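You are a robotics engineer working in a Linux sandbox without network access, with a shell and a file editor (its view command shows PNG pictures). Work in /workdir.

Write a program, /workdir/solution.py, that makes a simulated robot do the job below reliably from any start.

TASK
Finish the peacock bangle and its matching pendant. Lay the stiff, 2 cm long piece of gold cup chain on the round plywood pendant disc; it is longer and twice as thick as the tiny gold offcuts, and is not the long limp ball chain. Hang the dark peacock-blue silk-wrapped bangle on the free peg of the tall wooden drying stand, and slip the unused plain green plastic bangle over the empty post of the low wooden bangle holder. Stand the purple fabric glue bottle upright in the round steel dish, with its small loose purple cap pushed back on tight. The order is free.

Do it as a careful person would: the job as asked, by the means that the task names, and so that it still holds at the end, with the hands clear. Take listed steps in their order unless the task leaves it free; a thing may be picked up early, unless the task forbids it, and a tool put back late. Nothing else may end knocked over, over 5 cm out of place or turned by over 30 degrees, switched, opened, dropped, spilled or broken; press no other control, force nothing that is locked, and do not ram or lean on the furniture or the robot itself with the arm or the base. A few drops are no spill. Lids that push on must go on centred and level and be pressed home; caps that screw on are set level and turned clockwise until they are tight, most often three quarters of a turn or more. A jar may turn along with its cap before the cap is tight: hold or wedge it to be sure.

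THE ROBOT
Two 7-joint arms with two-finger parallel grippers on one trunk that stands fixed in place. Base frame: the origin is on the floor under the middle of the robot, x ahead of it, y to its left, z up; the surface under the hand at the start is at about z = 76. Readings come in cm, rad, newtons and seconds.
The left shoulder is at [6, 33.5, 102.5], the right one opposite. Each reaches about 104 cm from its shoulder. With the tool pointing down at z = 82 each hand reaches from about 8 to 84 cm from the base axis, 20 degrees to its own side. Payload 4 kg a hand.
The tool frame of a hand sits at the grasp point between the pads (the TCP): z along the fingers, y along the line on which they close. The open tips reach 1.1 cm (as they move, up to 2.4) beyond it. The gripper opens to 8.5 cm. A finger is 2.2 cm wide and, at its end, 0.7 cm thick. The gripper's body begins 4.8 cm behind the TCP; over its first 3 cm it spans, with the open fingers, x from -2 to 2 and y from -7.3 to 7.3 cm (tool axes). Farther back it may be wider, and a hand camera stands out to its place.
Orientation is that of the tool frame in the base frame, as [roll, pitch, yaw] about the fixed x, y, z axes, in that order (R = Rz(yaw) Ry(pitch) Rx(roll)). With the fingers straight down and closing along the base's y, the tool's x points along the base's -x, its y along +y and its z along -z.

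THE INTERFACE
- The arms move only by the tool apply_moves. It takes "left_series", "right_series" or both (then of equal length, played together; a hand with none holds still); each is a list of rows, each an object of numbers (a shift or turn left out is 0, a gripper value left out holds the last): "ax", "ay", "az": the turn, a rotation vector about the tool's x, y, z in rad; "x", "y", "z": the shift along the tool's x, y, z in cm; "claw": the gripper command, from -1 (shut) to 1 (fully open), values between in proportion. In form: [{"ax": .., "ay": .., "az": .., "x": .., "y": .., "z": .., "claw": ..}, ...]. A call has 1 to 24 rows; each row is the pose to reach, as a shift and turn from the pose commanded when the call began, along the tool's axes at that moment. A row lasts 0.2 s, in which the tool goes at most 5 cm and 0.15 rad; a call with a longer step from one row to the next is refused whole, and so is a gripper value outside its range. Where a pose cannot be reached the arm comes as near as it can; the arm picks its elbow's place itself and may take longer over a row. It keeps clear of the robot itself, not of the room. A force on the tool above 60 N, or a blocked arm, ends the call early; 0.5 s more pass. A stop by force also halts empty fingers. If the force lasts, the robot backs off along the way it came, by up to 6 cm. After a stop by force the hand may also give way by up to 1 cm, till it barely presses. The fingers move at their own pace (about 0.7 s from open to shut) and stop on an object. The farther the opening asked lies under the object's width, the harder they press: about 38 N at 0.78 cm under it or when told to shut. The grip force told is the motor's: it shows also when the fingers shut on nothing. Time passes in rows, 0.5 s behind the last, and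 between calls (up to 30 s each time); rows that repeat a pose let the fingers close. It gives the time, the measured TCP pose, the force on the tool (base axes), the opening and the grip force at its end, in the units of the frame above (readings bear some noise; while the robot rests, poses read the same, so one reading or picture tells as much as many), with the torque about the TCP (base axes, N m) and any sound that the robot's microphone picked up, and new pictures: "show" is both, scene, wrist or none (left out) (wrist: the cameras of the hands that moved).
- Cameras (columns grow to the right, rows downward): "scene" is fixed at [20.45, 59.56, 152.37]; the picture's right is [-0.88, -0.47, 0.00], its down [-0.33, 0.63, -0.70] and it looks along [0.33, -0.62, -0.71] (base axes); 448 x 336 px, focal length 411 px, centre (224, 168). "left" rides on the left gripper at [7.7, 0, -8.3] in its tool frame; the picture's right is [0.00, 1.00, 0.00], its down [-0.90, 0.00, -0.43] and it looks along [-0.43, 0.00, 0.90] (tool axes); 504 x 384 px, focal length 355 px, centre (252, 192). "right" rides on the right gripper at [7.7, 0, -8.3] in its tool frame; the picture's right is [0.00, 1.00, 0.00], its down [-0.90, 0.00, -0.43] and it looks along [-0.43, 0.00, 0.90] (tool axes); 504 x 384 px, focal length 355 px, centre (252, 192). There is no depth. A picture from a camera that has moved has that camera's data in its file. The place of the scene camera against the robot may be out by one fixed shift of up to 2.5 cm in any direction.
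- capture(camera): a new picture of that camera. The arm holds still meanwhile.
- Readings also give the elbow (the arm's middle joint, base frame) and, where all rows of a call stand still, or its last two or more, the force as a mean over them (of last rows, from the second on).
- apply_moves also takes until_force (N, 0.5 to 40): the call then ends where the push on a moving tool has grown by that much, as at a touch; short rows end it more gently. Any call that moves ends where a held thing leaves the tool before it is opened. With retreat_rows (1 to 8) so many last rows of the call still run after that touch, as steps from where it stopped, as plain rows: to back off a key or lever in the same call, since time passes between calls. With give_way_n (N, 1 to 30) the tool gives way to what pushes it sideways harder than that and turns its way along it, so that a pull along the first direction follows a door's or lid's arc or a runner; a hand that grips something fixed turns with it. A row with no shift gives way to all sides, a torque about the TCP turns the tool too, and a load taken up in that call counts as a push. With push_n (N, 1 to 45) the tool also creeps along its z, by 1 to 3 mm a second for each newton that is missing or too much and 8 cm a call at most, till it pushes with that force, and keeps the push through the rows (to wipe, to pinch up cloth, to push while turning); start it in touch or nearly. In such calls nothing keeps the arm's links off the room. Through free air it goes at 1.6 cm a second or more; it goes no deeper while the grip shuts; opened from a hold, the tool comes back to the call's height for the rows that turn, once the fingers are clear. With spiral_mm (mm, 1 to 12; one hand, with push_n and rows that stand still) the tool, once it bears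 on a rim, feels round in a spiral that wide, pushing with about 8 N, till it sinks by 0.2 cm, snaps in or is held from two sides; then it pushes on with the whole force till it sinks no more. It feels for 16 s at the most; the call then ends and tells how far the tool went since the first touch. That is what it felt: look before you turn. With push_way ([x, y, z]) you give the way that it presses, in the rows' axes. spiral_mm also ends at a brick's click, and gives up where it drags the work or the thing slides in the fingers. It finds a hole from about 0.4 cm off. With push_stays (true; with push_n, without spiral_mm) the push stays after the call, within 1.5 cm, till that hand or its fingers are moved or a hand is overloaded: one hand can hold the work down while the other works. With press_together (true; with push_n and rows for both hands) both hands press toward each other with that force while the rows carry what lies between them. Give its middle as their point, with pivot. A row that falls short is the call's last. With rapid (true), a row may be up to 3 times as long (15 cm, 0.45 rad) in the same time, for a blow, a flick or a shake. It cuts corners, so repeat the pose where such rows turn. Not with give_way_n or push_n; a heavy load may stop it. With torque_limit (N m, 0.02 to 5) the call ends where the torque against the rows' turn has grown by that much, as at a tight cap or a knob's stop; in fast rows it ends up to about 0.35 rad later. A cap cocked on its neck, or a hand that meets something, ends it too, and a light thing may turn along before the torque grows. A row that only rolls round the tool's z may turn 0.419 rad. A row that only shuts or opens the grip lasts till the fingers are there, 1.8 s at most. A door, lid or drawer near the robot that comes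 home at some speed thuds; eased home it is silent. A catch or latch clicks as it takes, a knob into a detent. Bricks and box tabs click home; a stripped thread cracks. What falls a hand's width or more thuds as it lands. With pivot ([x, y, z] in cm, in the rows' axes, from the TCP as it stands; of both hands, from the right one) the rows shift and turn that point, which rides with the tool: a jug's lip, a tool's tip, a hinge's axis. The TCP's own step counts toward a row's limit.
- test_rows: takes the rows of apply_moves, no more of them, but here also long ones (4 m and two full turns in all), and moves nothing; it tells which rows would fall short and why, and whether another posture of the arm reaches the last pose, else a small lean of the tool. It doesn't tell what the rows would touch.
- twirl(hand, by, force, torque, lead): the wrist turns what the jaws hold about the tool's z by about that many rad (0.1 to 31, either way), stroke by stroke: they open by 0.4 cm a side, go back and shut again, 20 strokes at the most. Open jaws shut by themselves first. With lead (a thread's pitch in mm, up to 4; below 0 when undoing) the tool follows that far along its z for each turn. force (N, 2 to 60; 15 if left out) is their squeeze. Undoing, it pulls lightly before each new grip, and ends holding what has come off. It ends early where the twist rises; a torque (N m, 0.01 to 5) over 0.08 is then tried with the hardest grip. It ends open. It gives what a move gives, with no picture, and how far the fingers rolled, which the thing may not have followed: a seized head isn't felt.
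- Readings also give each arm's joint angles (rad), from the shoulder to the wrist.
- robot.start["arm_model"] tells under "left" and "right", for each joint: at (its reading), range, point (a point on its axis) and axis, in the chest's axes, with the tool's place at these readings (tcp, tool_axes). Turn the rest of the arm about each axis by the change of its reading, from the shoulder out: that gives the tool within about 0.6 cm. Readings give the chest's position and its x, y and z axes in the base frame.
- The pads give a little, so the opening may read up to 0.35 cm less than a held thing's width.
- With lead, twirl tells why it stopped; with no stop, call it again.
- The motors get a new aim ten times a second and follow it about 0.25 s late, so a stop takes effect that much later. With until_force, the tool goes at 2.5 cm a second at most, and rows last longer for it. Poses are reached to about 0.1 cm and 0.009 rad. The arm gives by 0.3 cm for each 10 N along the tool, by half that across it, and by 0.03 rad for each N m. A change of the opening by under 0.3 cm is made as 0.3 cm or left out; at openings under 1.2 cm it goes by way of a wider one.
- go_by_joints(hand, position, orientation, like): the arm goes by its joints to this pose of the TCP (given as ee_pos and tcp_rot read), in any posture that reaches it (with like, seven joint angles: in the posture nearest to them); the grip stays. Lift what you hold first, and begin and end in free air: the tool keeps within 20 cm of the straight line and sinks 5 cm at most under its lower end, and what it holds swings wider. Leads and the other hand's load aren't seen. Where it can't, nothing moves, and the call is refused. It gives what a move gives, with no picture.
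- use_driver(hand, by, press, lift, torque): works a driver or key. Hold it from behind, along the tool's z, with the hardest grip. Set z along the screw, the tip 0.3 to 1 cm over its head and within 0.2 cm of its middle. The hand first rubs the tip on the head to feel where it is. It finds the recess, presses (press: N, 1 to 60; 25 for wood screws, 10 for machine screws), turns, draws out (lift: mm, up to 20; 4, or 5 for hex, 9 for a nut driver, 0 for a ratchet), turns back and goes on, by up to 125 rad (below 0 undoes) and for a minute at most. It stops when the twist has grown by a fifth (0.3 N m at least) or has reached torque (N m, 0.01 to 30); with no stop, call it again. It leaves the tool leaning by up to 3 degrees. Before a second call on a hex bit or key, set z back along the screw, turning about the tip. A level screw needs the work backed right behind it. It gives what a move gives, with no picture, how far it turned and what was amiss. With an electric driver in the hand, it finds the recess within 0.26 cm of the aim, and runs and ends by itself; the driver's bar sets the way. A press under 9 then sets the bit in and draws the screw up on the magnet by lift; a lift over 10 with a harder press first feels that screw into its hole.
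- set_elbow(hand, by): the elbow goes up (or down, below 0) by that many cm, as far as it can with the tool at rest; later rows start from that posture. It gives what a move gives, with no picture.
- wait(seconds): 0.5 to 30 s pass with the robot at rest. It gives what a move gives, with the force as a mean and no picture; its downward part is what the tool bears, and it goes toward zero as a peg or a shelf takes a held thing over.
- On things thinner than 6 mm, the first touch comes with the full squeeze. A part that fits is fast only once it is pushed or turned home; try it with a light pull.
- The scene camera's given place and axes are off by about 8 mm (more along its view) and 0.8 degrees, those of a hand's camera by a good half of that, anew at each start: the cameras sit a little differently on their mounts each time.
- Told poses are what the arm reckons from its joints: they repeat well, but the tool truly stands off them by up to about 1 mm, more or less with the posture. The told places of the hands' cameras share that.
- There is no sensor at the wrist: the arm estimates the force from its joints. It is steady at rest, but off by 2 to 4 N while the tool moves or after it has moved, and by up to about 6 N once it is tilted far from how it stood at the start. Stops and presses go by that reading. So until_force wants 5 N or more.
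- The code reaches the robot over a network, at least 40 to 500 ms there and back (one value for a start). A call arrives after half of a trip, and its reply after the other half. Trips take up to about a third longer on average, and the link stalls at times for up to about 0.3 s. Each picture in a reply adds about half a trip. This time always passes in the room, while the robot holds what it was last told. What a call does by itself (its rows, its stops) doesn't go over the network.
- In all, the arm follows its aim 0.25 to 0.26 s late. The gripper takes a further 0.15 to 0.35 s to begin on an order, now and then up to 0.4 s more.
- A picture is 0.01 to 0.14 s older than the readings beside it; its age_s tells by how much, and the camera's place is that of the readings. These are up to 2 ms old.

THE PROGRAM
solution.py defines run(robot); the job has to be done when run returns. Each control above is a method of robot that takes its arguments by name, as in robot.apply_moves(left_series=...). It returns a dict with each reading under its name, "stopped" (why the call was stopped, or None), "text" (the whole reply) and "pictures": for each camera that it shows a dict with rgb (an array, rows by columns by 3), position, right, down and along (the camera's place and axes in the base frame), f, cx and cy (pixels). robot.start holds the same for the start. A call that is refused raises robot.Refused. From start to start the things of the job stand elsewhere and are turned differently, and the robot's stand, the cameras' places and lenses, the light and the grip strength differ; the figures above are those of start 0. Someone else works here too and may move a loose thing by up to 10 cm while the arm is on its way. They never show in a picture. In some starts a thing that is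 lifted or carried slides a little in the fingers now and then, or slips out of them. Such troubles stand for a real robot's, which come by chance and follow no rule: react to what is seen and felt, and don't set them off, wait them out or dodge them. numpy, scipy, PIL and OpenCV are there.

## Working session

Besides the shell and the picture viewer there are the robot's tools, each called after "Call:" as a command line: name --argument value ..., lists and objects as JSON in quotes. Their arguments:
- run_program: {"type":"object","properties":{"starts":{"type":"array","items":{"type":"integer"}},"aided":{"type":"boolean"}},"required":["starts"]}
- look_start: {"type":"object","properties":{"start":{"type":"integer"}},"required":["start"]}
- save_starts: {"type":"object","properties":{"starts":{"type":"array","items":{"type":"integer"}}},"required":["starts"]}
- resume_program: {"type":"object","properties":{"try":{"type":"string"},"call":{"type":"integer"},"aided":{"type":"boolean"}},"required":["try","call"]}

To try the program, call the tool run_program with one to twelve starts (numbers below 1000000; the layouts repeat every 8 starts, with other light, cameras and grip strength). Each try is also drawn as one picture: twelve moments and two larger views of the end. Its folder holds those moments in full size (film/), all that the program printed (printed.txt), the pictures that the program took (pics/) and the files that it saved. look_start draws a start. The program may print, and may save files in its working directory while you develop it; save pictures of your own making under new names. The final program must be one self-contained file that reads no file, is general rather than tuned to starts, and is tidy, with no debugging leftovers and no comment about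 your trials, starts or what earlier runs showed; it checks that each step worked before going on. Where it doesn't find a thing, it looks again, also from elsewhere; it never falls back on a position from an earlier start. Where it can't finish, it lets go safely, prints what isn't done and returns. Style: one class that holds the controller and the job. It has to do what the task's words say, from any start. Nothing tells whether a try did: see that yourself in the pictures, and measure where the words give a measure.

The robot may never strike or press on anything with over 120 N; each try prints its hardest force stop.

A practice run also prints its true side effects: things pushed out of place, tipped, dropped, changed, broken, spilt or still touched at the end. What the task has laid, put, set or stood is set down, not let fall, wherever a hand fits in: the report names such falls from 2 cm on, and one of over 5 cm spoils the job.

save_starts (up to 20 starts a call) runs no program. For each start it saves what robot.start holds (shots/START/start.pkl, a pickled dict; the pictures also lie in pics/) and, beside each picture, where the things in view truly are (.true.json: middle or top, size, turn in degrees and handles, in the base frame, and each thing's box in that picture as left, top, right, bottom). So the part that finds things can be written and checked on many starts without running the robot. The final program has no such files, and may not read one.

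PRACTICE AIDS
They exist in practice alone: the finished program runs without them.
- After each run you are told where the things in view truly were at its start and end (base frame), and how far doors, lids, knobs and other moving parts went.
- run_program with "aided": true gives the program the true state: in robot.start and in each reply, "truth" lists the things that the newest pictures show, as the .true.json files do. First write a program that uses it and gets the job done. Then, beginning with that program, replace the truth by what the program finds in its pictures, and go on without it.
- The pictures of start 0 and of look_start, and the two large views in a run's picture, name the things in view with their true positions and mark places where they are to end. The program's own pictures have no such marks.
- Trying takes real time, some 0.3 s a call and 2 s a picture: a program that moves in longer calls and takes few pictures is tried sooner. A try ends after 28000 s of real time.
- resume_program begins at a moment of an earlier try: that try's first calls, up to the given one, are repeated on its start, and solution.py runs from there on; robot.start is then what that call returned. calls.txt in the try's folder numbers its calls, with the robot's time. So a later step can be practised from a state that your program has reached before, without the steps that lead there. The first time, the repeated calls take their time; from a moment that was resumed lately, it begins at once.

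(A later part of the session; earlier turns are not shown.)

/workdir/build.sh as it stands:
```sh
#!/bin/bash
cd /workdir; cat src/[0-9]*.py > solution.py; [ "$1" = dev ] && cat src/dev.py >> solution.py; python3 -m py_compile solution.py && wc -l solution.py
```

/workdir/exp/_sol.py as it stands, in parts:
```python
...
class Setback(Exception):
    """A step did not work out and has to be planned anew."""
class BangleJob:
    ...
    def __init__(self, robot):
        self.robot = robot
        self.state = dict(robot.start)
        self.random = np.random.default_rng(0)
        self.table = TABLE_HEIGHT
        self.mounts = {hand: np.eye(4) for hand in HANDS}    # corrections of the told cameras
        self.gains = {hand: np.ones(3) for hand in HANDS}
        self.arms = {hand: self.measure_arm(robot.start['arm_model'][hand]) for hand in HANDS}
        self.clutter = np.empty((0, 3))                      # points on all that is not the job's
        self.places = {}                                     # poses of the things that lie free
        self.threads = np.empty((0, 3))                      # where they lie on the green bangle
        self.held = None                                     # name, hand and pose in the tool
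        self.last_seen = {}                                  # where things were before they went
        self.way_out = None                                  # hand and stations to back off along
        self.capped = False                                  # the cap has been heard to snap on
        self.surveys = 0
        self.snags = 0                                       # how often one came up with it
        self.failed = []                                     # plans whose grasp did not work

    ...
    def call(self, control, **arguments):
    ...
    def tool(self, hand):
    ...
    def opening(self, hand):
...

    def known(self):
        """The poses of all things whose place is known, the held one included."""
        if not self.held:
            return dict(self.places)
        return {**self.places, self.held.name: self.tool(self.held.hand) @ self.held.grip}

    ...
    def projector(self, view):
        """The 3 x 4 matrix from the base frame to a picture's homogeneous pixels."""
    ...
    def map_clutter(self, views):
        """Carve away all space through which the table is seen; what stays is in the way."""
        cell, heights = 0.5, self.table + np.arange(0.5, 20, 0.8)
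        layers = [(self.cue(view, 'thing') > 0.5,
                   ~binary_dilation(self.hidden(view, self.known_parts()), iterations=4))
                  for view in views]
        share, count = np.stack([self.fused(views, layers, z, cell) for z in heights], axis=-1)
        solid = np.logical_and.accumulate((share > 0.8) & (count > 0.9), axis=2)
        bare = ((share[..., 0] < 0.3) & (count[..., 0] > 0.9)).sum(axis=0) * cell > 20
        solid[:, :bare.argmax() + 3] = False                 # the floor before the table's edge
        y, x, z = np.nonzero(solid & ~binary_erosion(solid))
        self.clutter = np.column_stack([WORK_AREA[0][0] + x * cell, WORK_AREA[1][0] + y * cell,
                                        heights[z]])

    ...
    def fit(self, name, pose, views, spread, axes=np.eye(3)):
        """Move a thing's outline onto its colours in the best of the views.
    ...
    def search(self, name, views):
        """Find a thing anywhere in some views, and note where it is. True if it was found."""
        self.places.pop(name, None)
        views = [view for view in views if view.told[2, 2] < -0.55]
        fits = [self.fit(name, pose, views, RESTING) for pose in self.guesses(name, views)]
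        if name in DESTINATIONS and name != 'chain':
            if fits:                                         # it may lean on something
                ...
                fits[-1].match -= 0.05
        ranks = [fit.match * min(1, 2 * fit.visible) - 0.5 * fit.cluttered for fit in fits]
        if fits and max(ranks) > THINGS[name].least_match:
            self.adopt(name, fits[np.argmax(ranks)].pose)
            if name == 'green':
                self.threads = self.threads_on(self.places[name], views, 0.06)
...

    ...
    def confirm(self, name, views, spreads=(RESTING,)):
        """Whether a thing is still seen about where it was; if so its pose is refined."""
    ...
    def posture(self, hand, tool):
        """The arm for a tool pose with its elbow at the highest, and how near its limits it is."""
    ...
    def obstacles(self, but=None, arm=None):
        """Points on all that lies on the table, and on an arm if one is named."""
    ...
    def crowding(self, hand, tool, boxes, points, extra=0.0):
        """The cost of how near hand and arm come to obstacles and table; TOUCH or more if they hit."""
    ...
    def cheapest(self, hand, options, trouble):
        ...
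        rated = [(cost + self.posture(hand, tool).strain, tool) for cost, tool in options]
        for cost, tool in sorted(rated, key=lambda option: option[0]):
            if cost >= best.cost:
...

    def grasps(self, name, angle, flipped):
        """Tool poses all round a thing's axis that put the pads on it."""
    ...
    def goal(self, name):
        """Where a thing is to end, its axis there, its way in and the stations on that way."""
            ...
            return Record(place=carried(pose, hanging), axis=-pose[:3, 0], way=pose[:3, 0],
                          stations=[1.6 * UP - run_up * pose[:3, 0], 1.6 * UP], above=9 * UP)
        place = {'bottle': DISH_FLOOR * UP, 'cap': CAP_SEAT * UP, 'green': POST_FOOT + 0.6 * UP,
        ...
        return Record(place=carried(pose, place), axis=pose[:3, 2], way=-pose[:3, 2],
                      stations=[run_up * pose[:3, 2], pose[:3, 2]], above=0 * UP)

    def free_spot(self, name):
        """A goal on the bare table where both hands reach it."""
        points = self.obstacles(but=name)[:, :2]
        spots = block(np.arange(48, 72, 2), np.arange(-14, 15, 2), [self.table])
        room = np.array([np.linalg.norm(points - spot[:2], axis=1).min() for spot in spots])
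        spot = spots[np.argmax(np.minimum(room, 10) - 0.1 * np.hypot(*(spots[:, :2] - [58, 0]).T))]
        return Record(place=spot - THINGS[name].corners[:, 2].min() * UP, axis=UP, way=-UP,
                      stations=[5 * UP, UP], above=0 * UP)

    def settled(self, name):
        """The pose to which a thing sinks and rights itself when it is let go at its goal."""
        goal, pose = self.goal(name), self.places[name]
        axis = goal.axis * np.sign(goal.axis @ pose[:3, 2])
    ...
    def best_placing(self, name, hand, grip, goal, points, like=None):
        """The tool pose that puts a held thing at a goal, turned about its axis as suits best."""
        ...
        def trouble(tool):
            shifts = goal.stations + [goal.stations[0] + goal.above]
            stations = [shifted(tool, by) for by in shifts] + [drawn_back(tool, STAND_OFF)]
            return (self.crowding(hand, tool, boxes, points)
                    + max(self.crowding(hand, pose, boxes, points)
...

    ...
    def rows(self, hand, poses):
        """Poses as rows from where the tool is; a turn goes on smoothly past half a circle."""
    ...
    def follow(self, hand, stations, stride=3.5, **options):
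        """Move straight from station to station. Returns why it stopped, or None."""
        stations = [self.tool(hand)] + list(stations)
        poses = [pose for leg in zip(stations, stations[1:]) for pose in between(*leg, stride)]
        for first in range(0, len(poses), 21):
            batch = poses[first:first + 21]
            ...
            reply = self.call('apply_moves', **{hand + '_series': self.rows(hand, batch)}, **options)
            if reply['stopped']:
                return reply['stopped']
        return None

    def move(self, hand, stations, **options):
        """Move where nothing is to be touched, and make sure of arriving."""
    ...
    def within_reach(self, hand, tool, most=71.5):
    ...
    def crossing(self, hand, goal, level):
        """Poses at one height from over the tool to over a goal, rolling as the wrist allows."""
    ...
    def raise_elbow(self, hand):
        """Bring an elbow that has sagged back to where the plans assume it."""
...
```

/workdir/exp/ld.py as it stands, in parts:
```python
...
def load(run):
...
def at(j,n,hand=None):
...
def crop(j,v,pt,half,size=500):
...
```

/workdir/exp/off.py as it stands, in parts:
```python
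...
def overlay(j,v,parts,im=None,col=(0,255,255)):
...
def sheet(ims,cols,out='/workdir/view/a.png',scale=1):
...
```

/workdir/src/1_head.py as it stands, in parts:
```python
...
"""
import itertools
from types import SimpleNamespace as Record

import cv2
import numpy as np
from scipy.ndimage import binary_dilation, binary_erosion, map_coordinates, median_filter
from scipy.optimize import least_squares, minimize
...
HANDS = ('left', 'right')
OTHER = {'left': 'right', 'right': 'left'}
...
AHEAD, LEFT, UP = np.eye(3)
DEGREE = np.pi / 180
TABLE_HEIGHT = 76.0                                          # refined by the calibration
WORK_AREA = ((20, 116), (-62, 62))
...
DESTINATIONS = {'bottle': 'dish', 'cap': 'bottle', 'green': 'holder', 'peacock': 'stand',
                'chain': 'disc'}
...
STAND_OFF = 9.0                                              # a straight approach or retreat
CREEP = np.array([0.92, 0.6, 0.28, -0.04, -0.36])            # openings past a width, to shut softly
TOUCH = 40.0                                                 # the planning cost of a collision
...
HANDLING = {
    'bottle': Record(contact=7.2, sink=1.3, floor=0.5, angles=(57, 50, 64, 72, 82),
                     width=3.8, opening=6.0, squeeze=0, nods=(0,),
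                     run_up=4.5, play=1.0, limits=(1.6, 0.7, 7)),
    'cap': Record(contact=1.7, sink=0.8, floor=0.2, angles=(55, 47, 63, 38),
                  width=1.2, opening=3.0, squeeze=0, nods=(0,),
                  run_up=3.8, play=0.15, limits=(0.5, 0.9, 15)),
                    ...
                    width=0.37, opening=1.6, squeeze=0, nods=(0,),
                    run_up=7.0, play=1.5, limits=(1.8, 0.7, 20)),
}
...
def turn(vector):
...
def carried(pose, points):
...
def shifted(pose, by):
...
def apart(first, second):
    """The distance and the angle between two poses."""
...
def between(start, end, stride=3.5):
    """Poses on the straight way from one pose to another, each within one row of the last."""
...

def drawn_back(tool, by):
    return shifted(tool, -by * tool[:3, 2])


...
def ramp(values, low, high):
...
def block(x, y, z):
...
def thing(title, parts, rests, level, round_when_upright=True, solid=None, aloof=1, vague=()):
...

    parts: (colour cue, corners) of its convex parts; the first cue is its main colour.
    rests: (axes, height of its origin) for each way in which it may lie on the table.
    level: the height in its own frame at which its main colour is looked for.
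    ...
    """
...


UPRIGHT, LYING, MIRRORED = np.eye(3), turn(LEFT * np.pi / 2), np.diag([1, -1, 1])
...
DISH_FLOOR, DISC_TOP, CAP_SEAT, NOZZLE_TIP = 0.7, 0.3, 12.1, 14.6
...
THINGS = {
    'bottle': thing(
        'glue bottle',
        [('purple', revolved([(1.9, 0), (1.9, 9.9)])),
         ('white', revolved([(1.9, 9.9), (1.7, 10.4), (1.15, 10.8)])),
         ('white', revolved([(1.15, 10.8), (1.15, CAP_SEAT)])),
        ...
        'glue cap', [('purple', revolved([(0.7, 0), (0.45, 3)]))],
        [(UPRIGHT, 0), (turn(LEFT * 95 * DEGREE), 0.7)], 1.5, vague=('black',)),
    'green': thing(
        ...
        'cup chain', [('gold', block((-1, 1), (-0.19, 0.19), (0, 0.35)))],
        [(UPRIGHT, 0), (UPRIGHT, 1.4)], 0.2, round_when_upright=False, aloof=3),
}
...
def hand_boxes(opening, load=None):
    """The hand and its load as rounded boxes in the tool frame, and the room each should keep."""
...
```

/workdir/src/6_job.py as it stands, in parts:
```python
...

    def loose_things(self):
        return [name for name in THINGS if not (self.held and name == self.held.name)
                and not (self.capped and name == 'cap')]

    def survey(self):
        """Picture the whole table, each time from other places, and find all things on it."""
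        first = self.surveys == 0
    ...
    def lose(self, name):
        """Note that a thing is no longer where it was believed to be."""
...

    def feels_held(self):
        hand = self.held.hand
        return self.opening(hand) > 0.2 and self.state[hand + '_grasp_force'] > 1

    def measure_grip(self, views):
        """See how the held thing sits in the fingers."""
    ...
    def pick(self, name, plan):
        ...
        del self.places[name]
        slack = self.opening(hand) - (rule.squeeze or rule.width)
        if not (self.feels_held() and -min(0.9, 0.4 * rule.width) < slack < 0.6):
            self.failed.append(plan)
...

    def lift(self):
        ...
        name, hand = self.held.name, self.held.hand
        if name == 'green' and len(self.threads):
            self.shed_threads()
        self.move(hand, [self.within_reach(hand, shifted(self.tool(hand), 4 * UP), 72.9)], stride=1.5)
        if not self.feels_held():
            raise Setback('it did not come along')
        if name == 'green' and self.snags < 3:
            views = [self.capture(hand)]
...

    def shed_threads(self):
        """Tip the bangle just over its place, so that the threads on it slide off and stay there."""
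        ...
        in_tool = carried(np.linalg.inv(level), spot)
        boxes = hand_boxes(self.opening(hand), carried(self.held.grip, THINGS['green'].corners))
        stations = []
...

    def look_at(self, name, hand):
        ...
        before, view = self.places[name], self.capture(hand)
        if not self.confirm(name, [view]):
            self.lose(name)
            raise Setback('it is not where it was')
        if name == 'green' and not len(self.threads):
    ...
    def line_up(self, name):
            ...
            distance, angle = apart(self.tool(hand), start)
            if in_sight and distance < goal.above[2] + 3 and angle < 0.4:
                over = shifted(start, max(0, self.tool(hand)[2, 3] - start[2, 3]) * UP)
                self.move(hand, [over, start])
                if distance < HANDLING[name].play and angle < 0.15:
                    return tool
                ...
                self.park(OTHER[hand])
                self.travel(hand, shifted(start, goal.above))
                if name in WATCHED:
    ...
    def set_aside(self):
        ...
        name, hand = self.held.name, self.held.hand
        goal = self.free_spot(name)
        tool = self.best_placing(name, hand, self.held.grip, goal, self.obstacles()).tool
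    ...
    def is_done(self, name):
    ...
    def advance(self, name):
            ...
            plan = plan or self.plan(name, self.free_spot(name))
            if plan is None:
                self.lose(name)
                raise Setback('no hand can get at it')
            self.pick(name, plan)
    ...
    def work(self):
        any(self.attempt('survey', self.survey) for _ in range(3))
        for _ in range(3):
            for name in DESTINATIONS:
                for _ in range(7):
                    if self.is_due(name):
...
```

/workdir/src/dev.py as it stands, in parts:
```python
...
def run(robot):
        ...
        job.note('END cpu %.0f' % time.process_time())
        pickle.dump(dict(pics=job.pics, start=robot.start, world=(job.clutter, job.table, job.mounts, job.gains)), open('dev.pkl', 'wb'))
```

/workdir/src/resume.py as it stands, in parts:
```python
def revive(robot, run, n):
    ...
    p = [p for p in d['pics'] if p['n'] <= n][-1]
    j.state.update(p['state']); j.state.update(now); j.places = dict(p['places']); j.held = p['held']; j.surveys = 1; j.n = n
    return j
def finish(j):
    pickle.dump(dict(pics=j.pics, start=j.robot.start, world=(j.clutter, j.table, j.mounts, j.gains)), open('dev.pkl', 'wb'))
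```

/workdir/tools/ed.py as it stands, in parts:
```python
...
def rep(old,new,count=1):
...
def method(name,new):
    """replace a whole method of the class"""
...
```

```bash
cd /workdir; python3 - <<'E'
import sys; sys.path.insert(0,'tools')
from ed import *
rep("[(UPRIGHT, 0), (UPRIGHT, 1.4)], 0.2,","[(UPRIGHT, 0), (UPRIGHT, DISC_TOP)], 0.2,")
E
cd exp; python3 c3.py | tail -6; cat > k1.py <<'E'
from ld import *
j=load('021_start27'); ps=[p for p in j.pics if 119<=p['n']<=131]
vs=[at(j,p['n'],p['hand']) for p in ps]; j.held=None; print(j.search('cap',vs),j.places['cap'])
c=carried(j.places['cap'],THINGS['cap'].middle)
ims=[]
for v in vs:
    w=Record(**vars(v)); im=overlay(j,v,[carried(j.places['cap'],THINGS['cap'].corners)])
    for s in carried(j.projector(v),j.clutter[np.linalg.norm(j.clutter-c,axis=1)<10]):
        im[int(np.clip(s[1]/s[2],0,383)),int(np.clip(s[0]/s[2],0,503))]=(0,0,255)
    w.rgb=im[...,::-1]; ims.append(crop(j,w,c,11,400))
sheet(ims,3)
rule=HANDLING['cap']; ev=j.obstacles(); ot=j.obstacles(but='cap'); wide=hand_boxes(rule.opening)
for hand in HANDS:
  for a in (38,55,70,85):
    for fl in (0,1):
        for cost,t in j.grasps('cap',a,fl):
            print(hand,a,fl,'%.1f'%cost,t[:3,3],'strain %.1f'%j.posture(hand,t).strain,'all %.1f others %.1f none %.1f'%(j.crowding(hand,t,wide,ev),j.crowding(hand,t,wide,ot),j.crowding(hand,t,wide,ot[:1])))
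E
python3 k1.py
```

```text
021_start26 229-242 disc [45. 12.]: [45.3 12.3 76.4] 0.63  [57.6 26.  76.4] 0.00
021_start26 243-306 disc [45. 12.]: [45.2 12.4 76.1] 0.52  [84.  60.4 76.1] 0.34
021_start27 417-429 disc [48. 14.]: [47.8 13.7 76.5] 0.60  [74.9  9.5 76.2] 0.26  [44.  26.  76.5] 0.00
021_start27 430-494 disc [48. 14.]: [47.7 13.8 76.5] 0.52  [ 68.7 -34.2  76.5] 0.17
021_start27 510-576 disc [48. 14.]: [47.7 13.8 76.5] 0.56  [ 68.6 -33.8  76.5] -0.03
021_start28 375-393 disc [42.  9.]: [42.2  8.6 76.5] 0.65  [55.4 26.4 76.2] 0.00
True [[ 0.06  0.7  -0.72 79.86]
 [ 0.06 -0.72 -0.69  5.21]
 [-1.    0.   -0.09 76.69]
 [ 0.    0.    0.    1.  ]]
left 38 0 0.0 [77.6   3.02 78.44] strain 2.2 all 210.0 others 210.0 none 42.0
left 38 1 0.0 [77.6   3.02 78.44] strain 1.9 all 168.3 others 168.3 none 0.0
left 55 0 0.0 [78.12  3.52 78.77] strain 2.4 all 84.0 others 84.0 none 0.0
left 55 1 0.0 [78.12  3.52 78.77] strain 2.1 all 84.0 others 84.0 none 0.0
left 70 0 0.0 [78.51  3.89 78.87] strain inf all 83.9 others 83.9 none 0.0
left 70 1 0.0 [78.51  3.89 78.87] strain inf all 83.9 others 83.9 none 0.0
left 85 0 0.0 [78.61  3.99 78.79] strain inf all 42.9 others 42.9 none 0.0
left 85 1 0.0 [78.61  3.99 78.79] strain inf all 42.9 others 42.9 none 0.0
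right 38 0 0.0 [77.6   3.02 78.44] strain 2.1 all 210.0 others 210.0 none 42.0
right 38 1 0.0 [77.6   3.02 78.44] strain 0.1 all 168.3 others 168.3 none 0.0
right 55 0 0.0 [78.12  3.52 78.77] strain 2.3 all 84.0 others 84.0 none 0.0
right 55 1 0.0 [78.12  3.52 78.77] strain 0.1 all 84.0 others 84.0 none 0.0
right 70 0 0.0 [78.51  3.89 78.87] strain 2.6 all 83.9 others 83.9 none 0.0
right 70 1 0.0 [78.51  3.89 78.87] strain 0.2 all 83.9 others 83.9 none 0.0
right 85 0 0.0 [78.61  3.99 78.79] strain inf all 42.9 others 42.9 none 0.0
right 85 1 0.0 [78.61  3.99 78.79] strain inf all 42.9 others 42.9 none 0.0
```

View /workdir/view/a.png

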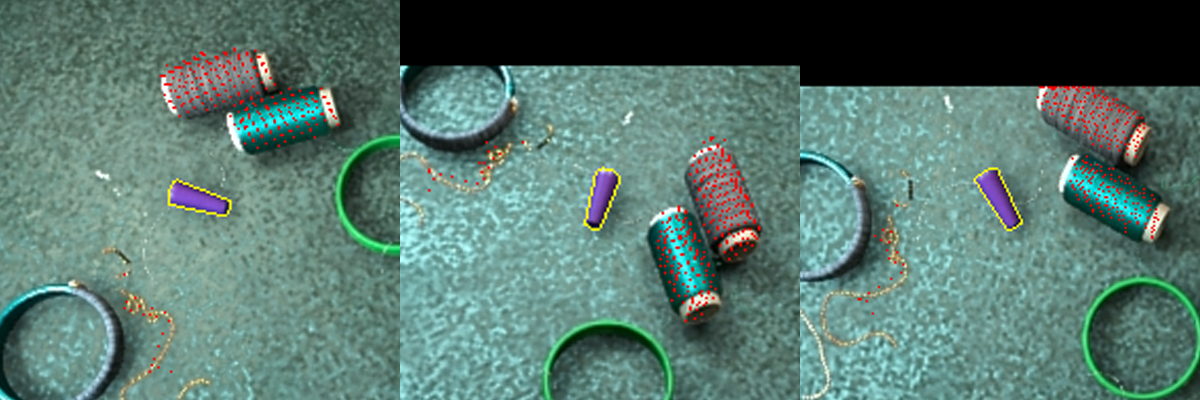

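```bash
cd /workdir; cp -r src /tmp/src_before_low; python3 - <<'E'
import sys; sys.path.insert(0,'tools')
from ed import *
rep("from scipy.ndimage import binary_dilation, binary_erosion, map_coordinates, median_filter",
    "from scipy.ndimage import (binary_dilation, binary_erosion, map_coordinates, maximum_filter1d,\n                           median_filter)")
rep("""CREEP = np.array(""","""CARRY_HEIGHT = 3.0                                           # of a load's underside over the table
CREEP = np.array(""")
rep("""angles=(55, 47, 63, 38),
                  width=1.2, opening=3.0,""","""angles=(55, 47, 63, 75, 90, 105),
                  width=1.2, opening=2.5,""")
rep("run_up=7.0, play=1.5, limits=(1.8, 0.7, 20)","run_up=3.5, play=1.5, limits=(1.8, 0.7, 20)")
rep("[(UPRIGHT, 0), (turn(LEFT * 95 * DEGREE), 0.7)], 1.5","[(turn(LEFT * 95 * DEGREE), 0.7), (UPRIGHT, 0)], 1.5")
rep("""    rests: (axes, height of its origin) for each way in which it may lie on the table.""",
    """    rests: (axes, height of its origin) for each way in which it may lie, the safest first.""")
rep("""def drawn_back(""","""def along(stations, stride=3.5):
    \"\"\"Poses on the straight ways from each station to the next.\"\"\"
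    return [pose for leg in zip(stations, stations[1:]) for pose in between(*leg, stride)]


def drawn_back(""")
rep("""        self.table = TABLE_HEIGHT
        self.mounts""","""        self.table, self.table_edge = TABLE_HEIGHT, WORK_AREA[0][0]
        self.mounts""")
rep("""        self.surveys = 0
        self.snags = 0                                       # how often one came up with it
""","""        self.surveys = 0
        self.false_leads = []                                # names and places that led to nothing
""")
rep("""        self.held = None                                     # name""","""        self.snags = 0                                       # how often one came up with it
        self.held = None                                     # name""")
rep("""        solid[:, :bare.argmax() + 3] = False                 # the floor before the table's edge
""","""        self.table_edge = WORK_AREA[0][0] + bare.argmax() * cell
        solid[:, :bare.argmax() + 3] = False                 # the floor before that edge
""")
rep("""        ranks = [fit.match * min(1, 2 * fit.visible) - 0.5 * fit.cluttered for fit in fits]
""","""        ranks = [fit.match * min(1, 2 * fit.visible) - 0.5 * fit.cluttered
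                 - 0.15 * sum(other == name and apart(pose, fit.pose)[0] < 1.5
                              for other, pose in self.false_leads) for fit in fits]
""")
# goals
rep("""stations=[1.6 * UP - run_up * pose[:3, 0], 1.6 * UP], above=9 * UP)""","""stations=[1.6 * UP - run_up * pose[:3, 0], 1.6 * UP])""")
rep("""stations=[run_up * pose[:3, 2], pose[:3, 2]], above=0 * UP)""","""stations=[run_up * pose[:3, 2], pose[:3, 2]])""")
method('free_spot','''
    def free_spot(self, name):
        """A goal on the bare table where both hands reach it; what lies there points at the robot."""
        points = self.obstacles(but=name)[:, :2]
        spots = block(np.arange(48, 72, 2), np.arange(-14, 15, 2), [self.table])
        room = np.array([np.linalg.norm(points - spot[:2], axis=1).min() for spot in spots])
        spot = spots[np.argmax(np.minimum(room, 10) - 0.1 * np.hypot(*(spots[:, :2] - [58, 0]).T))]
        rest, lift = THINGS[name].rests[0]
        axis = rest[:, 2] * [-1, -1, 1]
        return Record(place=spot + lift * UP - axis * [1, 1, 0] * THINGS[name].middle[2],
                      axis=axis, way=-UP, stations=[CARRY_HEIGHT * UP, UP])
''')
rep("""            shifts = goal.stations + [goal.stations[0] + goal.above]
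            stations = [shifted(tool, by) for by in shifts] + [drawn_back(tool, STAND_OFF)]
""","""            stations = [shifted(tool, by) for by in goal.stations] + [drawn_back(tool, STAND_OFF)]
""")
rep("""            if in_sight and distance < goal.above[2] + 3 and angle < 0.4:
                over = shifted(start, max(0, self.tool(hand)[2, 3] - start[2, 3]) * UP)
                self.move(hand, [over, start])
""","""            if in_sight and distance < 3 and angle < 0.4:
                self.move(hand, [start])
""")
rep("self.travel(hand, shifted(start, goal.above))","self.travel(hand, start)")
# moving
rep("""        stations = [self.tool(hand)] + list(stations)
        poses = [pose for leg in zip(stations, stations[1:]) for pose in between(*leg, stride)]
""","""        poses = along([self.tool(hand)] + stations, stride)
""")
rep("""            if reply['stopped']:
                return""","""            if self.load(hand) is not None and not self.feels_held():
                raise Setback('it slipped out of the fingers')
            if reply['stopped']:
                return""")
rep("""    def known(self):""",'''    def load(self, hand):
        """The corners of what a hand holds, in its tool frame, or None."""
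        if self.held and self.held.hand == hand:
            return carried(self.held.grip, THINGS[self.held.name].corners)
        return None

    def feels_held(self):
        hand = self.held.hand
        return self.opening(hand) > 0.2 and self.state[hand + '_grasp_force'] > 1

    def known(self):''')
s=open('src/6_job.py').read()
old='''    def feels_held(self):
        hand = self.held.hand
        return self.opening(hand) > 0.2 and self.state[hand + '_grasp_force'] > 1

'''
assert old in s; open('src/6_job.py','w').write(s.replace(old,''))
method('travel','''
    def lowered(self, hand, across, bends, boxes, points):
        """A crossing bent sideways, and taken down until the load just clears what lies there."""
        side = np.cross(UP, across[-1][:3, 3] - across[0][:3, 3])
        load, poses = self.load(hand), []
        for phase, high in zip(np.linspace(0, np.pi, len(across)), across):
            pose = shifted(high, side * (np.sin([phase, 2 * phase]) @ bends))
            pose[2, 3] += self.table + CARRY_HEIGHT - carried(pose, load)[:, 2].min()
            while pose[2, 3] < high[2, 3] and self.crowding(hand, pose, boxes, points, 2) > 0.2:
                pose[2, 3] += 1.5
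            poses.append(pose)
        for pose, level in zip(poses, maximum_filter1d([pose[2, 3] for pose in poses], 3)):
            pose[2, 3] = level
        return poses

    def risk(self, hand, route, goal, boxes, points):
        """The cost of a route: how near it comes to things, and how far its load could fall."""
        start, across = self.tool(hand), route[:1] + along(route)
        upright = between(start, route[0])[1:] + between(route[-1], goal)[:-1]
        cost = max(self.crowding(hand, pose, boxes, points, 2) for pose in across)
        cost += TOUCH * any(self.crowding(hand, pose, boxes, points) >= TOUCH for pose in upright)
        cost += 3 * any(np.isinf(self.posture(hand, pose).strain) for pose in across)
        if self.load(hand) is not None:
            poses = [start] + along([start] + route + [goal], 1.5)
            x, _, z = np.array([carried(pose, self.load(hand)).min(axis=0) for pose in poses[1:]]).T
            harm = 0.1 + ramp(z - self.table, 3.5, 5) + 3 * ramp(x - self.table_edge, 3, 0)
            cost += 0.04 * harm @ np.linalg.norm(np.diff(np.array(poses)[:, :3, 3], axis=0), axis=1)
        return cost

    def routes(self, hand, goal):
        """Free routes from over the tool to over a goal, the best first.

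        An empty hand crosses at one height. A load is kept just over the table wherever it can be.
        """
        points = self.obstacles(arm=OTHER[hand])
        boxes = hand_boxes(self.opening(hand), self.load(hand))

        def rated(route, more=0.0):
            return more + self.risk(hand, route, goal, boxes, points), route

        level = []
        for rise in range(0, 31, 3):
            height = max(self.tool(hand)[2, 3], goal[2, 3]) + rise
            level.append(rated(self.crossing(hand, goal, height), 0.02 * rise))
            if level[-1][0] < 0.1:
                break
        routes = [min(level, key=itemgetter(0))]
        if self.load(hand) is not None:
            routes += [rated(self.lowered(hand, routes[0][1], bends, boxes, points))
                       for bends in itertools.product(np.arange(-3, 4) * 0.12, (0, -0.1, 0.1))]
        return [route for cost, route in sorted(routes, key=itemgetter(0)) if cost < TOUCH]

    def can_follow(self, hand, poses):
        samples = [poses[i] for i in sorted({*np.linspace(0, len(poses) - 1, 24).astype(int)})]
        verdict = self.call('test_rows', **{hand + '_series': self.rows(hand, samples)})
        return 'fall short' not in verdict['text']

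    def travel(self, hand, goal):
        """Take the tool to a pose by a free route, or high up by the joints if the arm cannot."""
        routes = self.routes(hand, goal)
        if not routes:
            raise Setback(f'the {hand} hand has no free way')
        route = next((route for route in routes if self.can_follow(hand, route + [goal])), None)
        if route:
            self.move(hand, route, stride=3.5 if self.load(hand) is None else 2)
        else:
            level = max(self.table + 36, *(route[0][2, 3] for route in routes))
            first, *_, last = self.crossing(hand, goal, level)
            self.follow(hand, [first])
            self.call('go_by_joints', hand=hand, position=last[:3, 3].tolist(),
                      orientation=Rotation.from_matrix(last[:3, :3]).as_euler('xyz').tolist(),
                      like=[float(angle) for angle in self.posture(hand, last).joints])
        self.raise_elbow(hand)
        if apart(self.tool(hand), goal)[0] > 0.3:
            self.move(hand, [goal])
''')
rep("import itertools\n","import itertools\nfrom operator import itemgetter\n")
rep("sorted(rated, key=lambda option: option[0])","sorted(rated, key=itemgetter(0))")
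# job
method('loose_things','''
    def loose_things(self):
        """The things that are neither in the hand nor put in their place."""
        return [name for name in THINGS if not (self.held and name == self.held.name)
                and not (name in DESTINATIONS and self.is_done(name))]
''')
rep("""        slack = self.opening(hand) - (rule.squeeze or rule.width)
        if not (self.feels_held() and -min(0.9, 0.4 * rule.width) < slack < 0.6):""",
"""        least = (rule.squeeze or rule.width) - min(0.9, 0.4 * rule.width)
        if not (self.feels_held() and least < self.opening(hand) < rule.width + 0.6):""")
rep("""        if name == 'green' and len(self.threads):
            self.shed_threads()
        self.move(hand, [self.within_reach(hand, shifted(self.tool(hand), 4 * UP), 72.9)], stride=1.5)
        if not self.feels_held():
            raise Setback('it did not come along')
""","""        raised = self.within_reach(hand, shifted(self.tool(hand), CARRY_HEIGHT * UP), 72.9)
        if name == 'green' and len(self.threads):
            self.shed_threads()
        self.move(hand, [raised], stride=1.5)
""")
rep("boxes = hand_boxes(self.opening(hand), carried(self.held.grip, THINGS['green'].corners))","boxes = hand_boxes(self.opening(hand), self.load(hand))")
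rep("""        if not self.confirm(name, [view]):
            self.lose(name)""","""        if not self.confirm(name, [view]):
            self.false_leads.append((name, before))
            self.lose(name)""")
rep("""            if plan is None:
                self.lose(name)""","""            if plan is None:
                self.false_leads.append((name, self.places[name]))
                self.lose(name)""")
rep("""        for _ in range(3):
            for name in DESTINATIONS:""","""        for _ in range(3):
            self.false_leads.clear()
            for name in DESTINATIONS:""")
rep("world=(job.clutter, job.table, job.mounts, job.gains))","world=(job.clutter, job.table, job.mounts, job.gains), edge=job.table_edge)")
rep("world=(j.clutter, j.table, j.mounts, j.gains))","world=(j.clutter, j.table, j.mounts, j.gains), edge=j.table_edge)")
rep("j.surveys = 1;","j.surveys = 1; j.table_edge = d.get('edge', 35);")
E
./build.sh dev; cd exp; cat > r1.py <<'E'
from ld import *
import sys
from multiprocessing import Pool
def one(run):
    j=load(run); vs=[at(j,p['n'],p['hand']) for p in j.pics[:18]]; at(j,j.pics[18]['n']); j.map_clutter(vs)
    out=[run+' edge %.1f'%j.table_edge]; seen=set(); cell=.2
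    im=np.zeros((int(124/cell),int(96/cell)),np.float32)
    for x,y,z in sorted(j.obstacles().tolist(),key=lambda p:p[2]): cv2.circle(im,(int((x-20)/cell),int((y+62)/cell)),1,z-76,-1)
    hm=cv2.cvtColor(np.clip(60*(im>0)+im*12,0,255).astype(np.uint8),cv2.COLOR_GRAY2BGR)
    cv2.line(hm,(int((j.table_edge-20)/cell),0),(int((j.table_edge-20)/cell),999),(90,90,0))
    for k,p in enumerate(j.pics[18:-1],18):
        q=j.pics[k+1]
        if not p['held'] and q['held'] and q['held'].name not in seen:
            name,hand=q['held'].name,q['held'].hand; seen.add(name)
            at(j,p['n'],p['hand']); j.held=Record(**vars(q['held'])); j.places.pop(name)
            j.state[hand+'_opening']=q['state'][hand+'_opening']; j.state[hand+'_ee_pos']=np.array(j.state[hand+'_ee_pos'])+3*UP
            g=j.goal(name); t=j.best_placing(name,hand,j.held.grip,g,j.obstacles()).tool; goal=shifted(t,g.stations[0])
            t0=time.time(); R=j.routes(hand,goal); dt=time.time()-t0
            pts=j.obstacles(arm=OTHER[hand]); bx=hand_boxes(j.opening(hand),j.load(hand))
            P=along([j.tool(hand)]+R[0]+[goal],.5); z=np.array([carried(a,j.load(hand))[:,2].min()-j.table for a in P]); d=np.append(0,np.linalg.norm(np.diff(np.array(P)[:,:3,3],axis=0),axis=1))
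            out.append('  %-8s %s n%d risk %.2f len %.0f high %.0f top %.0f crowd %.2f strain %.1f %.1fs'%(name,hand[0],len(R),j.risk(hand,R[0],goal,bx,pts),d.sum(),d[z>4.8].sum(),z.max(),max(j.crowding(hand,a,bx,pts,2) for a in along(R[0])),max(j.posture(hand,a).strain for a in R[0]),dt))
            for a,h in zip(P,z):
                c=carried(a,j.load(hand)).mean(0); cv2.circle(hm,(int((c[0]-20)/cell),int((c[1]+62)/cell)),2,(0,255,0) if h<4.8 else (0,0,255),-1)
    return '\n'.join(out),np.rot90(hm[::-1],1)[60:-20,60:-60]
with Pool(2) as P: r=P.map(one,['021_start%s'%s for s in sys.argv[1:]])
print('\n'.join(a for a,_ in r)); sheet([b for _,b in r],3)
E
time python3 r1.py 24 25 26 29 30 31
```

```text
1601 solution.py
021_start24 edge 35.5
  bottle   r n22 risk 1.62 len 42 high 32 top 9 crowd 0.02 strain 1.2 5.4s
  cap      r n22 risk 1.70 len 50 high 30 top 18 crowd 0.17 strain 0.3 5.6s
  green    r n22 risk 1.58 len 63 high 30 top 15 crowd 0.00 strain 0.1 4.3s
  peacock  r n22 risk 3.33 len 88 high 69 top 21 crowd 0.05 strain 0.7 8.3s
  chain    l n22 risk 0.19 len 24 high 0 top 4 crowd 0.01 strain 0.0 1.1s
021_start25 edge 35.5
  bottle   l n22 risk 1.67 len 35 high 33 top 9 crowd 0.13 strain 1.0 5.6s
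  cap      r n22 risk 1.69 len 51 high 22 top 18 crowd 0.19 strain 0.0 5.2s
  green    r n22 risk 1.41 len 56 high 26 top 15 crowd 0.00 strain 0.1 3.7s
  peacock  l n22 risk 1.33 len 78 high 22 top 12 crowd 0.03 strain 0.6 8.4s
  chain    l n22 risk 0.11 len 24 high 0 top 4 crowd 0.01 strain 0.0 1.4s
021_start26 edge 40.5
  bottle   r n22 risk 1.54 len 34 high 33 top 11 crowd 0.05 strain 1.7 6.0s
  cap      r n22 risk 1.66 len 57 high 30 top 18 crowd 0.17 strain 0.2 4.6s
  green    r n22 risk 1.57 len 60 high 27 top 15 crowd 0.00 strain 0.2 4.8s
  peacock  l n22 risk 3.04 len 93 high 42 top 21 crowd 0.82 strain 0.8 9.5s
  chain    l n22 risk 0.08 len 16 high 0 top 4 crowd 0.01 strain 0.0 1.2s
021_start29 edge 40.5
  bottle   r n22 risk 1.57 len 33 high 32 top 11 crowd 0.11 strain 1.5 5.8s
  cap      r n22 risk 1.62 len 52 high 30 top 18 crowd 0.17 strain 0.1 5.4s
  green    r n22 risk 1.79 len 68 high 35 top 15 crowd 0.03 strain 0.2 4.4s
  peacock  l n22 risk 1.62 len 80 high 27 top 12 crowd 0.10 strain 0.5 10.8s
  chain    l n18 risk 0.14 len 28 high 0 top 4 crowd 0.01 strain 0.0 1.7s
021_start30 edge 40.5
  bottle   r n22 risk 1.60 len 34 high 33 top 9 crowd 0.09 strain 1.3 5.7s
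  cap      r n22 risk 1.59 len 48 high 27 top 18 crowd 0.17 strain 0.2 5.0s
  green    r n22 risk 1.85 len 64 high 32 top 15 crowd 0.19 strain 0.1 3.9s
  peacock  l n22 risk 1.40 len 77 high 21 top 12 crowd 0.08 strain 1.4 9.1s
  chain    r n22 risk 0.06 len 10 high 0 top 4 crowd 0.01 strain 0.0 0.7s
021_start31 edge 31.0
  bottle   l n22 risk 1.62 len 36 high 35 top 9 crowd 0.04 strain 0.7 6.3s
  cap      l n22 risk 1.27 len 57 high 21 top 18 crowd 0.17 strain 0.3 4.4s
  green    r n22 risk 1.58 len 60 high 27 top 15 crowd 0.01 strain 0.2 4.9s
  peacock  l n22 risk 3.65 len 94 high 45 top 23 crowd 1.29 strain 1.6 10.1s
  chain    l n22 risk 0.26 len 17 high 0 top 4 crowd 0.01 strain 0.0 1.1s
real	1m29.281s
user	2m48.729s
sys	0m0.614s
```

View /workdir/view/a.png

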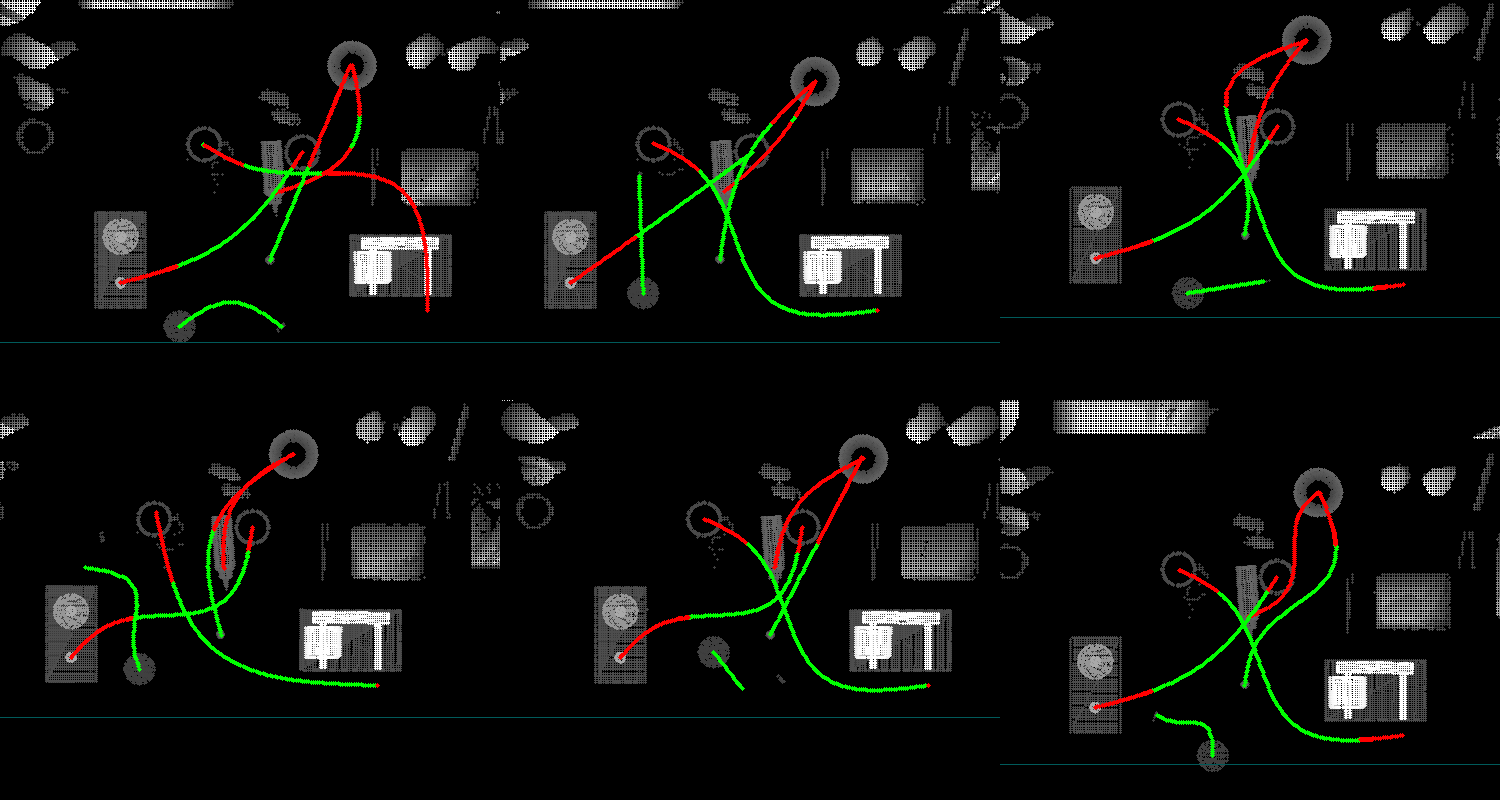

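```bash
cd /workdir; python3 - <<'E'
import json,glob
seen={}
for f in glob.glob('shots/3/pics/*.true.json')+glob.glob('shots/3/*.true.json'):
    d=json.load(open(f)); d=d if isinstance(d,list) else d.get('things',d)
    for t in d:
        print({k:v for k,v in t.items() if k!='box'}) if json.dumps(t.get('name'))+str(t.get('middle')) not in seen else 0
        seen[json.dumps(t.get('name'))+str(t.get('middle'))]=1
E
cd exp; cat > w1.py <<'E'
from ld import *
ims=[]
for run in ('021_start24','021_start25'):
    j=load(run)
    ps=[p for p in j.pics if not p['held'] and 'green' in p['places'] and p['n']<162]
    for p in [ps[1]]+ps[-2:]:
        v=at(j,p['n'],p['hand']); ims.append(crop(j,v,j.places['green'][:3,3]+[-3,3,0],7,450))
sheet(ims,3)
E
python3 w1.py
```

```text
{'name': 'plywood pendant disc', 'centre': [47.7, 13.9, 76.1], 'size': [6.0, 6.0, 0.3], 'yaw': 153.0, 'tilt': 0, 'foot_top_z': [76.0, 76.3]}
{'name': 'peacock silk bangle', 'centre': [75.1, 14.2, 76.6], 'size': [7.0, 7.0, 1.3], 'yaw': -90.0, 'tilt': 0, 'foot_top_z': [76.0, 77.3]}
{'name': 'drying peg', 'top': [50.0, -30.5, 92.7], 'size': [1.0, 8.4], 'yaw': -90.0}
{'name': 'plastic bangle', 'centre': [73.6, -5.4, 76.6], 'size': [6.8, 6.8, 1.2], 'yaw': -90.0, 'tilt': 0, 'foot_top_z': [76.0, 77.2]}
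{'name': 'front bangle post', 'top': [47.4, 31.0, 77.4], 'size': [9.0, 9.0], 'yaw': -90.0}
{'name': 'fabric glue bottle', 'centre': [68.2, 0.3, 77.9], 'size': [3.8, 3.8, 14.6], 'yaw': 94.0, 'tilt': 90, 'foot_top_z': [75.6, 80.3]}
{'name': 'steel dish', 'centre': [91.4, -18.2, 77.6], 'size': [9.6, 9.4, 3.1], 'yaw': 161.0, 'tilt': 0, 'foot_top_z': [76.0, 79.1]}
{'name': 'beaded silk bangle', 'centre': [48.2, -19.5, 89.7], 'size': [7.3, 7.3, 1.3], 'yaw': -90.0, 'tilt': 90, 'foot_top_z': [85.1, 94.3]}
{'name': 'bangle holder', 'centre': [52.0, 31.0, 80.6], 'size': [10.0, 19.0, 9.0], 'yaw': -90.0, 'tilt': 1, 'foot_top_z': [76.0, 85.2]}
```

View /workdir/view/a.png

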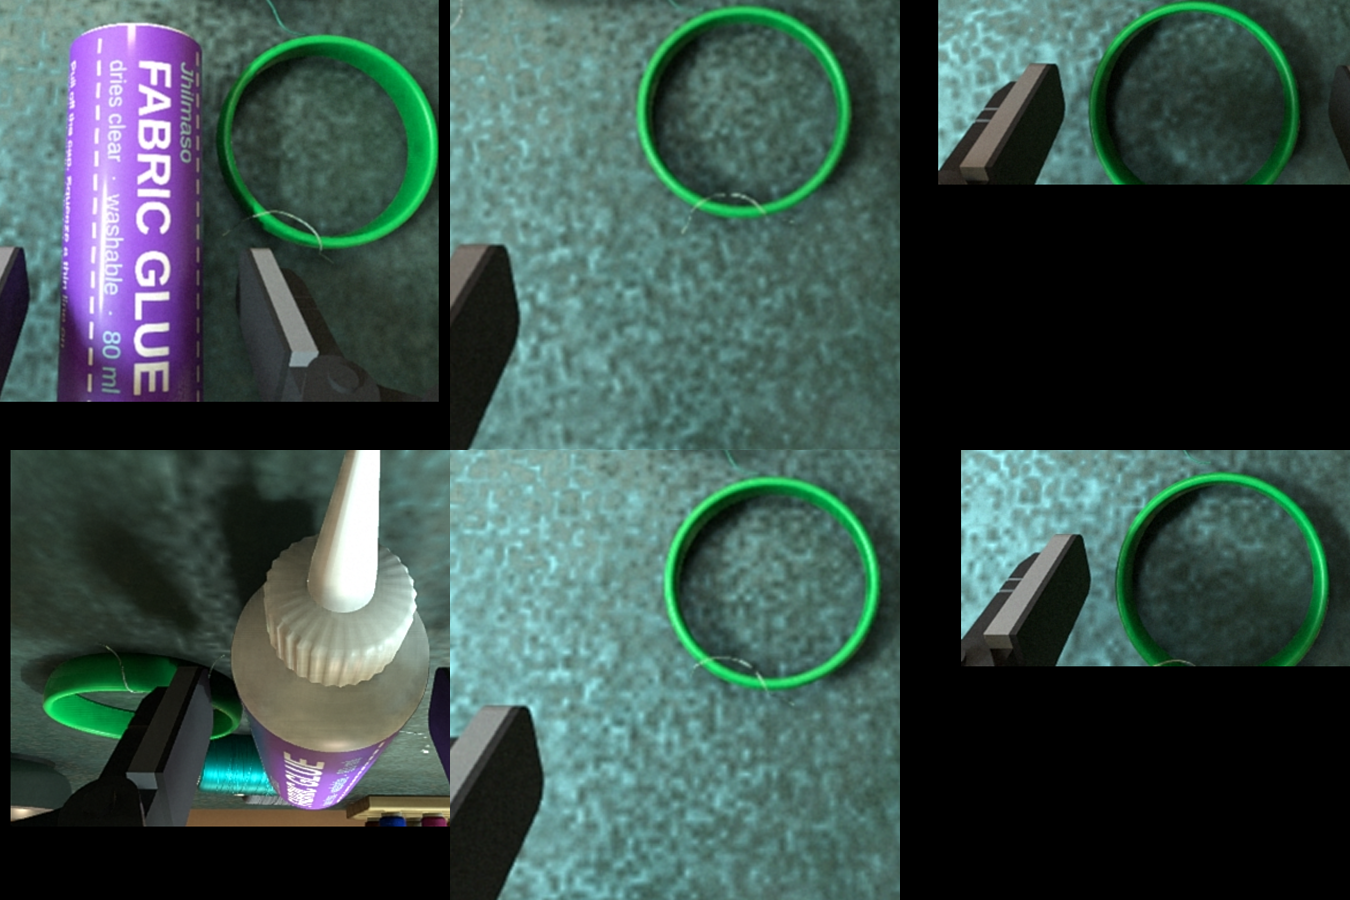

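```bash
cd /workdir; python3 - <<'E'
import sys; sys.path.insert(0,'tools')
from ed import *
rep("""            while pose[2, 3] < high[2, 3] and self.crowding(hand, pose, boxes, points, 2) > 0.2:
                pose[2, 3] += 1.5
""","""            for rise in (0.5, 0.5, 1, 1, 1.5, 1.5, 2, 2, 2, 2, 3, 3):
                if self.crowding(hand, pose, boxes, points, 1.2) < 0.2:
                    break
                pose[2, 3] = min(pose[2, 3] + rise, high[2, 3])
""")
method('risk','''
    def risk(self, hand, route, goal, boxes, points):
        """The cost of a route: how near it comes to things, and how far its load could fall."""
        start, load, across = self.tool(hand), self.load(hand), route[:1] + along(route)
        upright = between(start, route[0])[1:] + between(route[-1], goal)[:-1]
        extra = 2 if load is None else 1.2                   # a load is moved more slowly
        cost = max(self.crowding(hand, pose, boxes, points, extra) for pose in across)
        cost += TOUCH * any(self.crowding(hand, pose, boxes, points) >= TOUCH for pose in upright)
        cost += 3 * any(np.isinf(self.posture(hand, pose).strain) for pose in across)
        if load is not None:
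            corners = np.array([carried(pose, load) for pose in along([start, *route, goal], 1)])
            middles, fall = corners.mean(axis=1), corners[1:, :, 2].min(axis=1) - self.table
            harm = 0.1 + ramp(fall, 3.5, 5) + 3 * ramp(middles[1:, 0] - self.table_edge, 3, 0)
            cost += 0.04 * harm @ np.linalg.norm(np.diff(middles, axis=0), axis=1)
        return cost
''')
E
cd exp; sed -i 's/bx,pts,2)/bx,pts,1.2)/' r1.py; time python3 r1.py 24 25 26 28 30 31
```

```text
021_start24 edge 35.5
  bottle   r n22 risk 1.56 len 40 high 26 top 8 crowd 0.10 strain 1.2 6.0s
  cap      r n22 risk 1.58 len 59 high 31 top 20 crowd 0.06 strain 0.3 5.5s
  green    r n22 risk 1.42 len 63 high 24 top 14 crowd 0.00 strain 0.1 5.4s
  peacock  r n22 risk 3.60 len 95 high 73 top 20 crowd 0.11 strain 0.7 8.2s
  chain    l n22 risk 0.09 len 21 high 0 top 4 crowd 0.00 strain 0.0 0.9s
021_start25 edge 35.5
  bottle   l n22 risk 1.60 len 39 high 30 top 9 crowd 0.00 strain 1.0 6.3s
  cap      r n22 risk 1.32 len 54 high 23 top 20 crowd 0.13 strain 0.0 5.0s
  green    r n22 risk 1.13 len 53 high 21 top 14 crowd 0.01 strain 0.1 4.1s
  peacock  l n22 risk 1.07 len 76 high 17 top 12 crowd 0.01 strain 0.6 8.5s
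  chain    l n19 risk 0.10 len 24 high 0 top 4 crowd 0.00 strain 0.0 1.4s
021_start26 edge 40.5
  bottle   r n22 risk 1.38 len 42 high 29 top 9 crowd 0.01 strain 1.7 6.7s
  cap      r n22 risk 1.61 len 58 high 33 top 20 crowd 0.00 strain 0.2 4.8s
  green    r n22 risk 1.21 len 61 high 22 top 14 crowd 0.00 strain 0.2 4.7s
  peacock  l n22 risk 1.14 len 76 high 18 top 12 crowd 0.05 strain 0.7 8.8s
  chain    l n22 risk 0.07 len 16 high 0 top 4 crowd 0.00 strain 0.0 1.2s
021_start28 edge 30.5
  bottle   l n22 risk 1.40 len 28 high 27 top 9 crowd 0.00 strain 0.6 7.9s
  cap      r n22 risk 1.36 len 49 high 28 top 20 crowd 0.00 strain 0.3 5.4s
  green    r n22 risk 1.31 len 58 high 23 top 14 crowd 0.00 strain 0.2 5.4s
  chain    l n22 risk 0.11 len 25 high 0 top 4 crowd 0.00 strain 0.1 1.7s
021_start30 edge 40.5
  bottle   r n22 risk 1.33 len 39 high 27 top 8 crowd 0.01 strain 1.3 7.1s
  cap      r n22 risk 1.24 len 54 high 23 top 20 crowd 0.06 strain 0.2 6.1s
  green    r n22 risk 1.48 len 57 high 28 top 14 crowd 0.03 strain 0.1 4.7s
  peacock  l n22 risk 1.13 len 75 high 17 top 12 crowd 0.04 strain 1.4 9.1s
  chain    r n22 risk 0.05 len 10 high 0 top 4 crowd 0.00 strain 0.0 0.6s
021_start31 edge 31.0
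  bottle   l n22 risk 1.57 len 41 high 31 top 9 crowd 0.04 strain 0.7 8.4s
  cap      l n22 risk 1.18 len 56 high 22 top 20 crowd 0.00 strain 0.3 4.3s
  green    r n22 risk 1.24 len 55 high 20 top 14 crowd 0.02 strain 0.2 5.8s
  peacock  l n22 risk 3.00 len 91 high 41 top 21 crowd 0.91 strain 1.2 10.1s
  chain    l n22 risk 0.16 len 15 high 0 top 4 crowd 0.00 strain 0.0 1.1s
real	1m30.580s
user	2m48.438s
sys	0m0.561s
```

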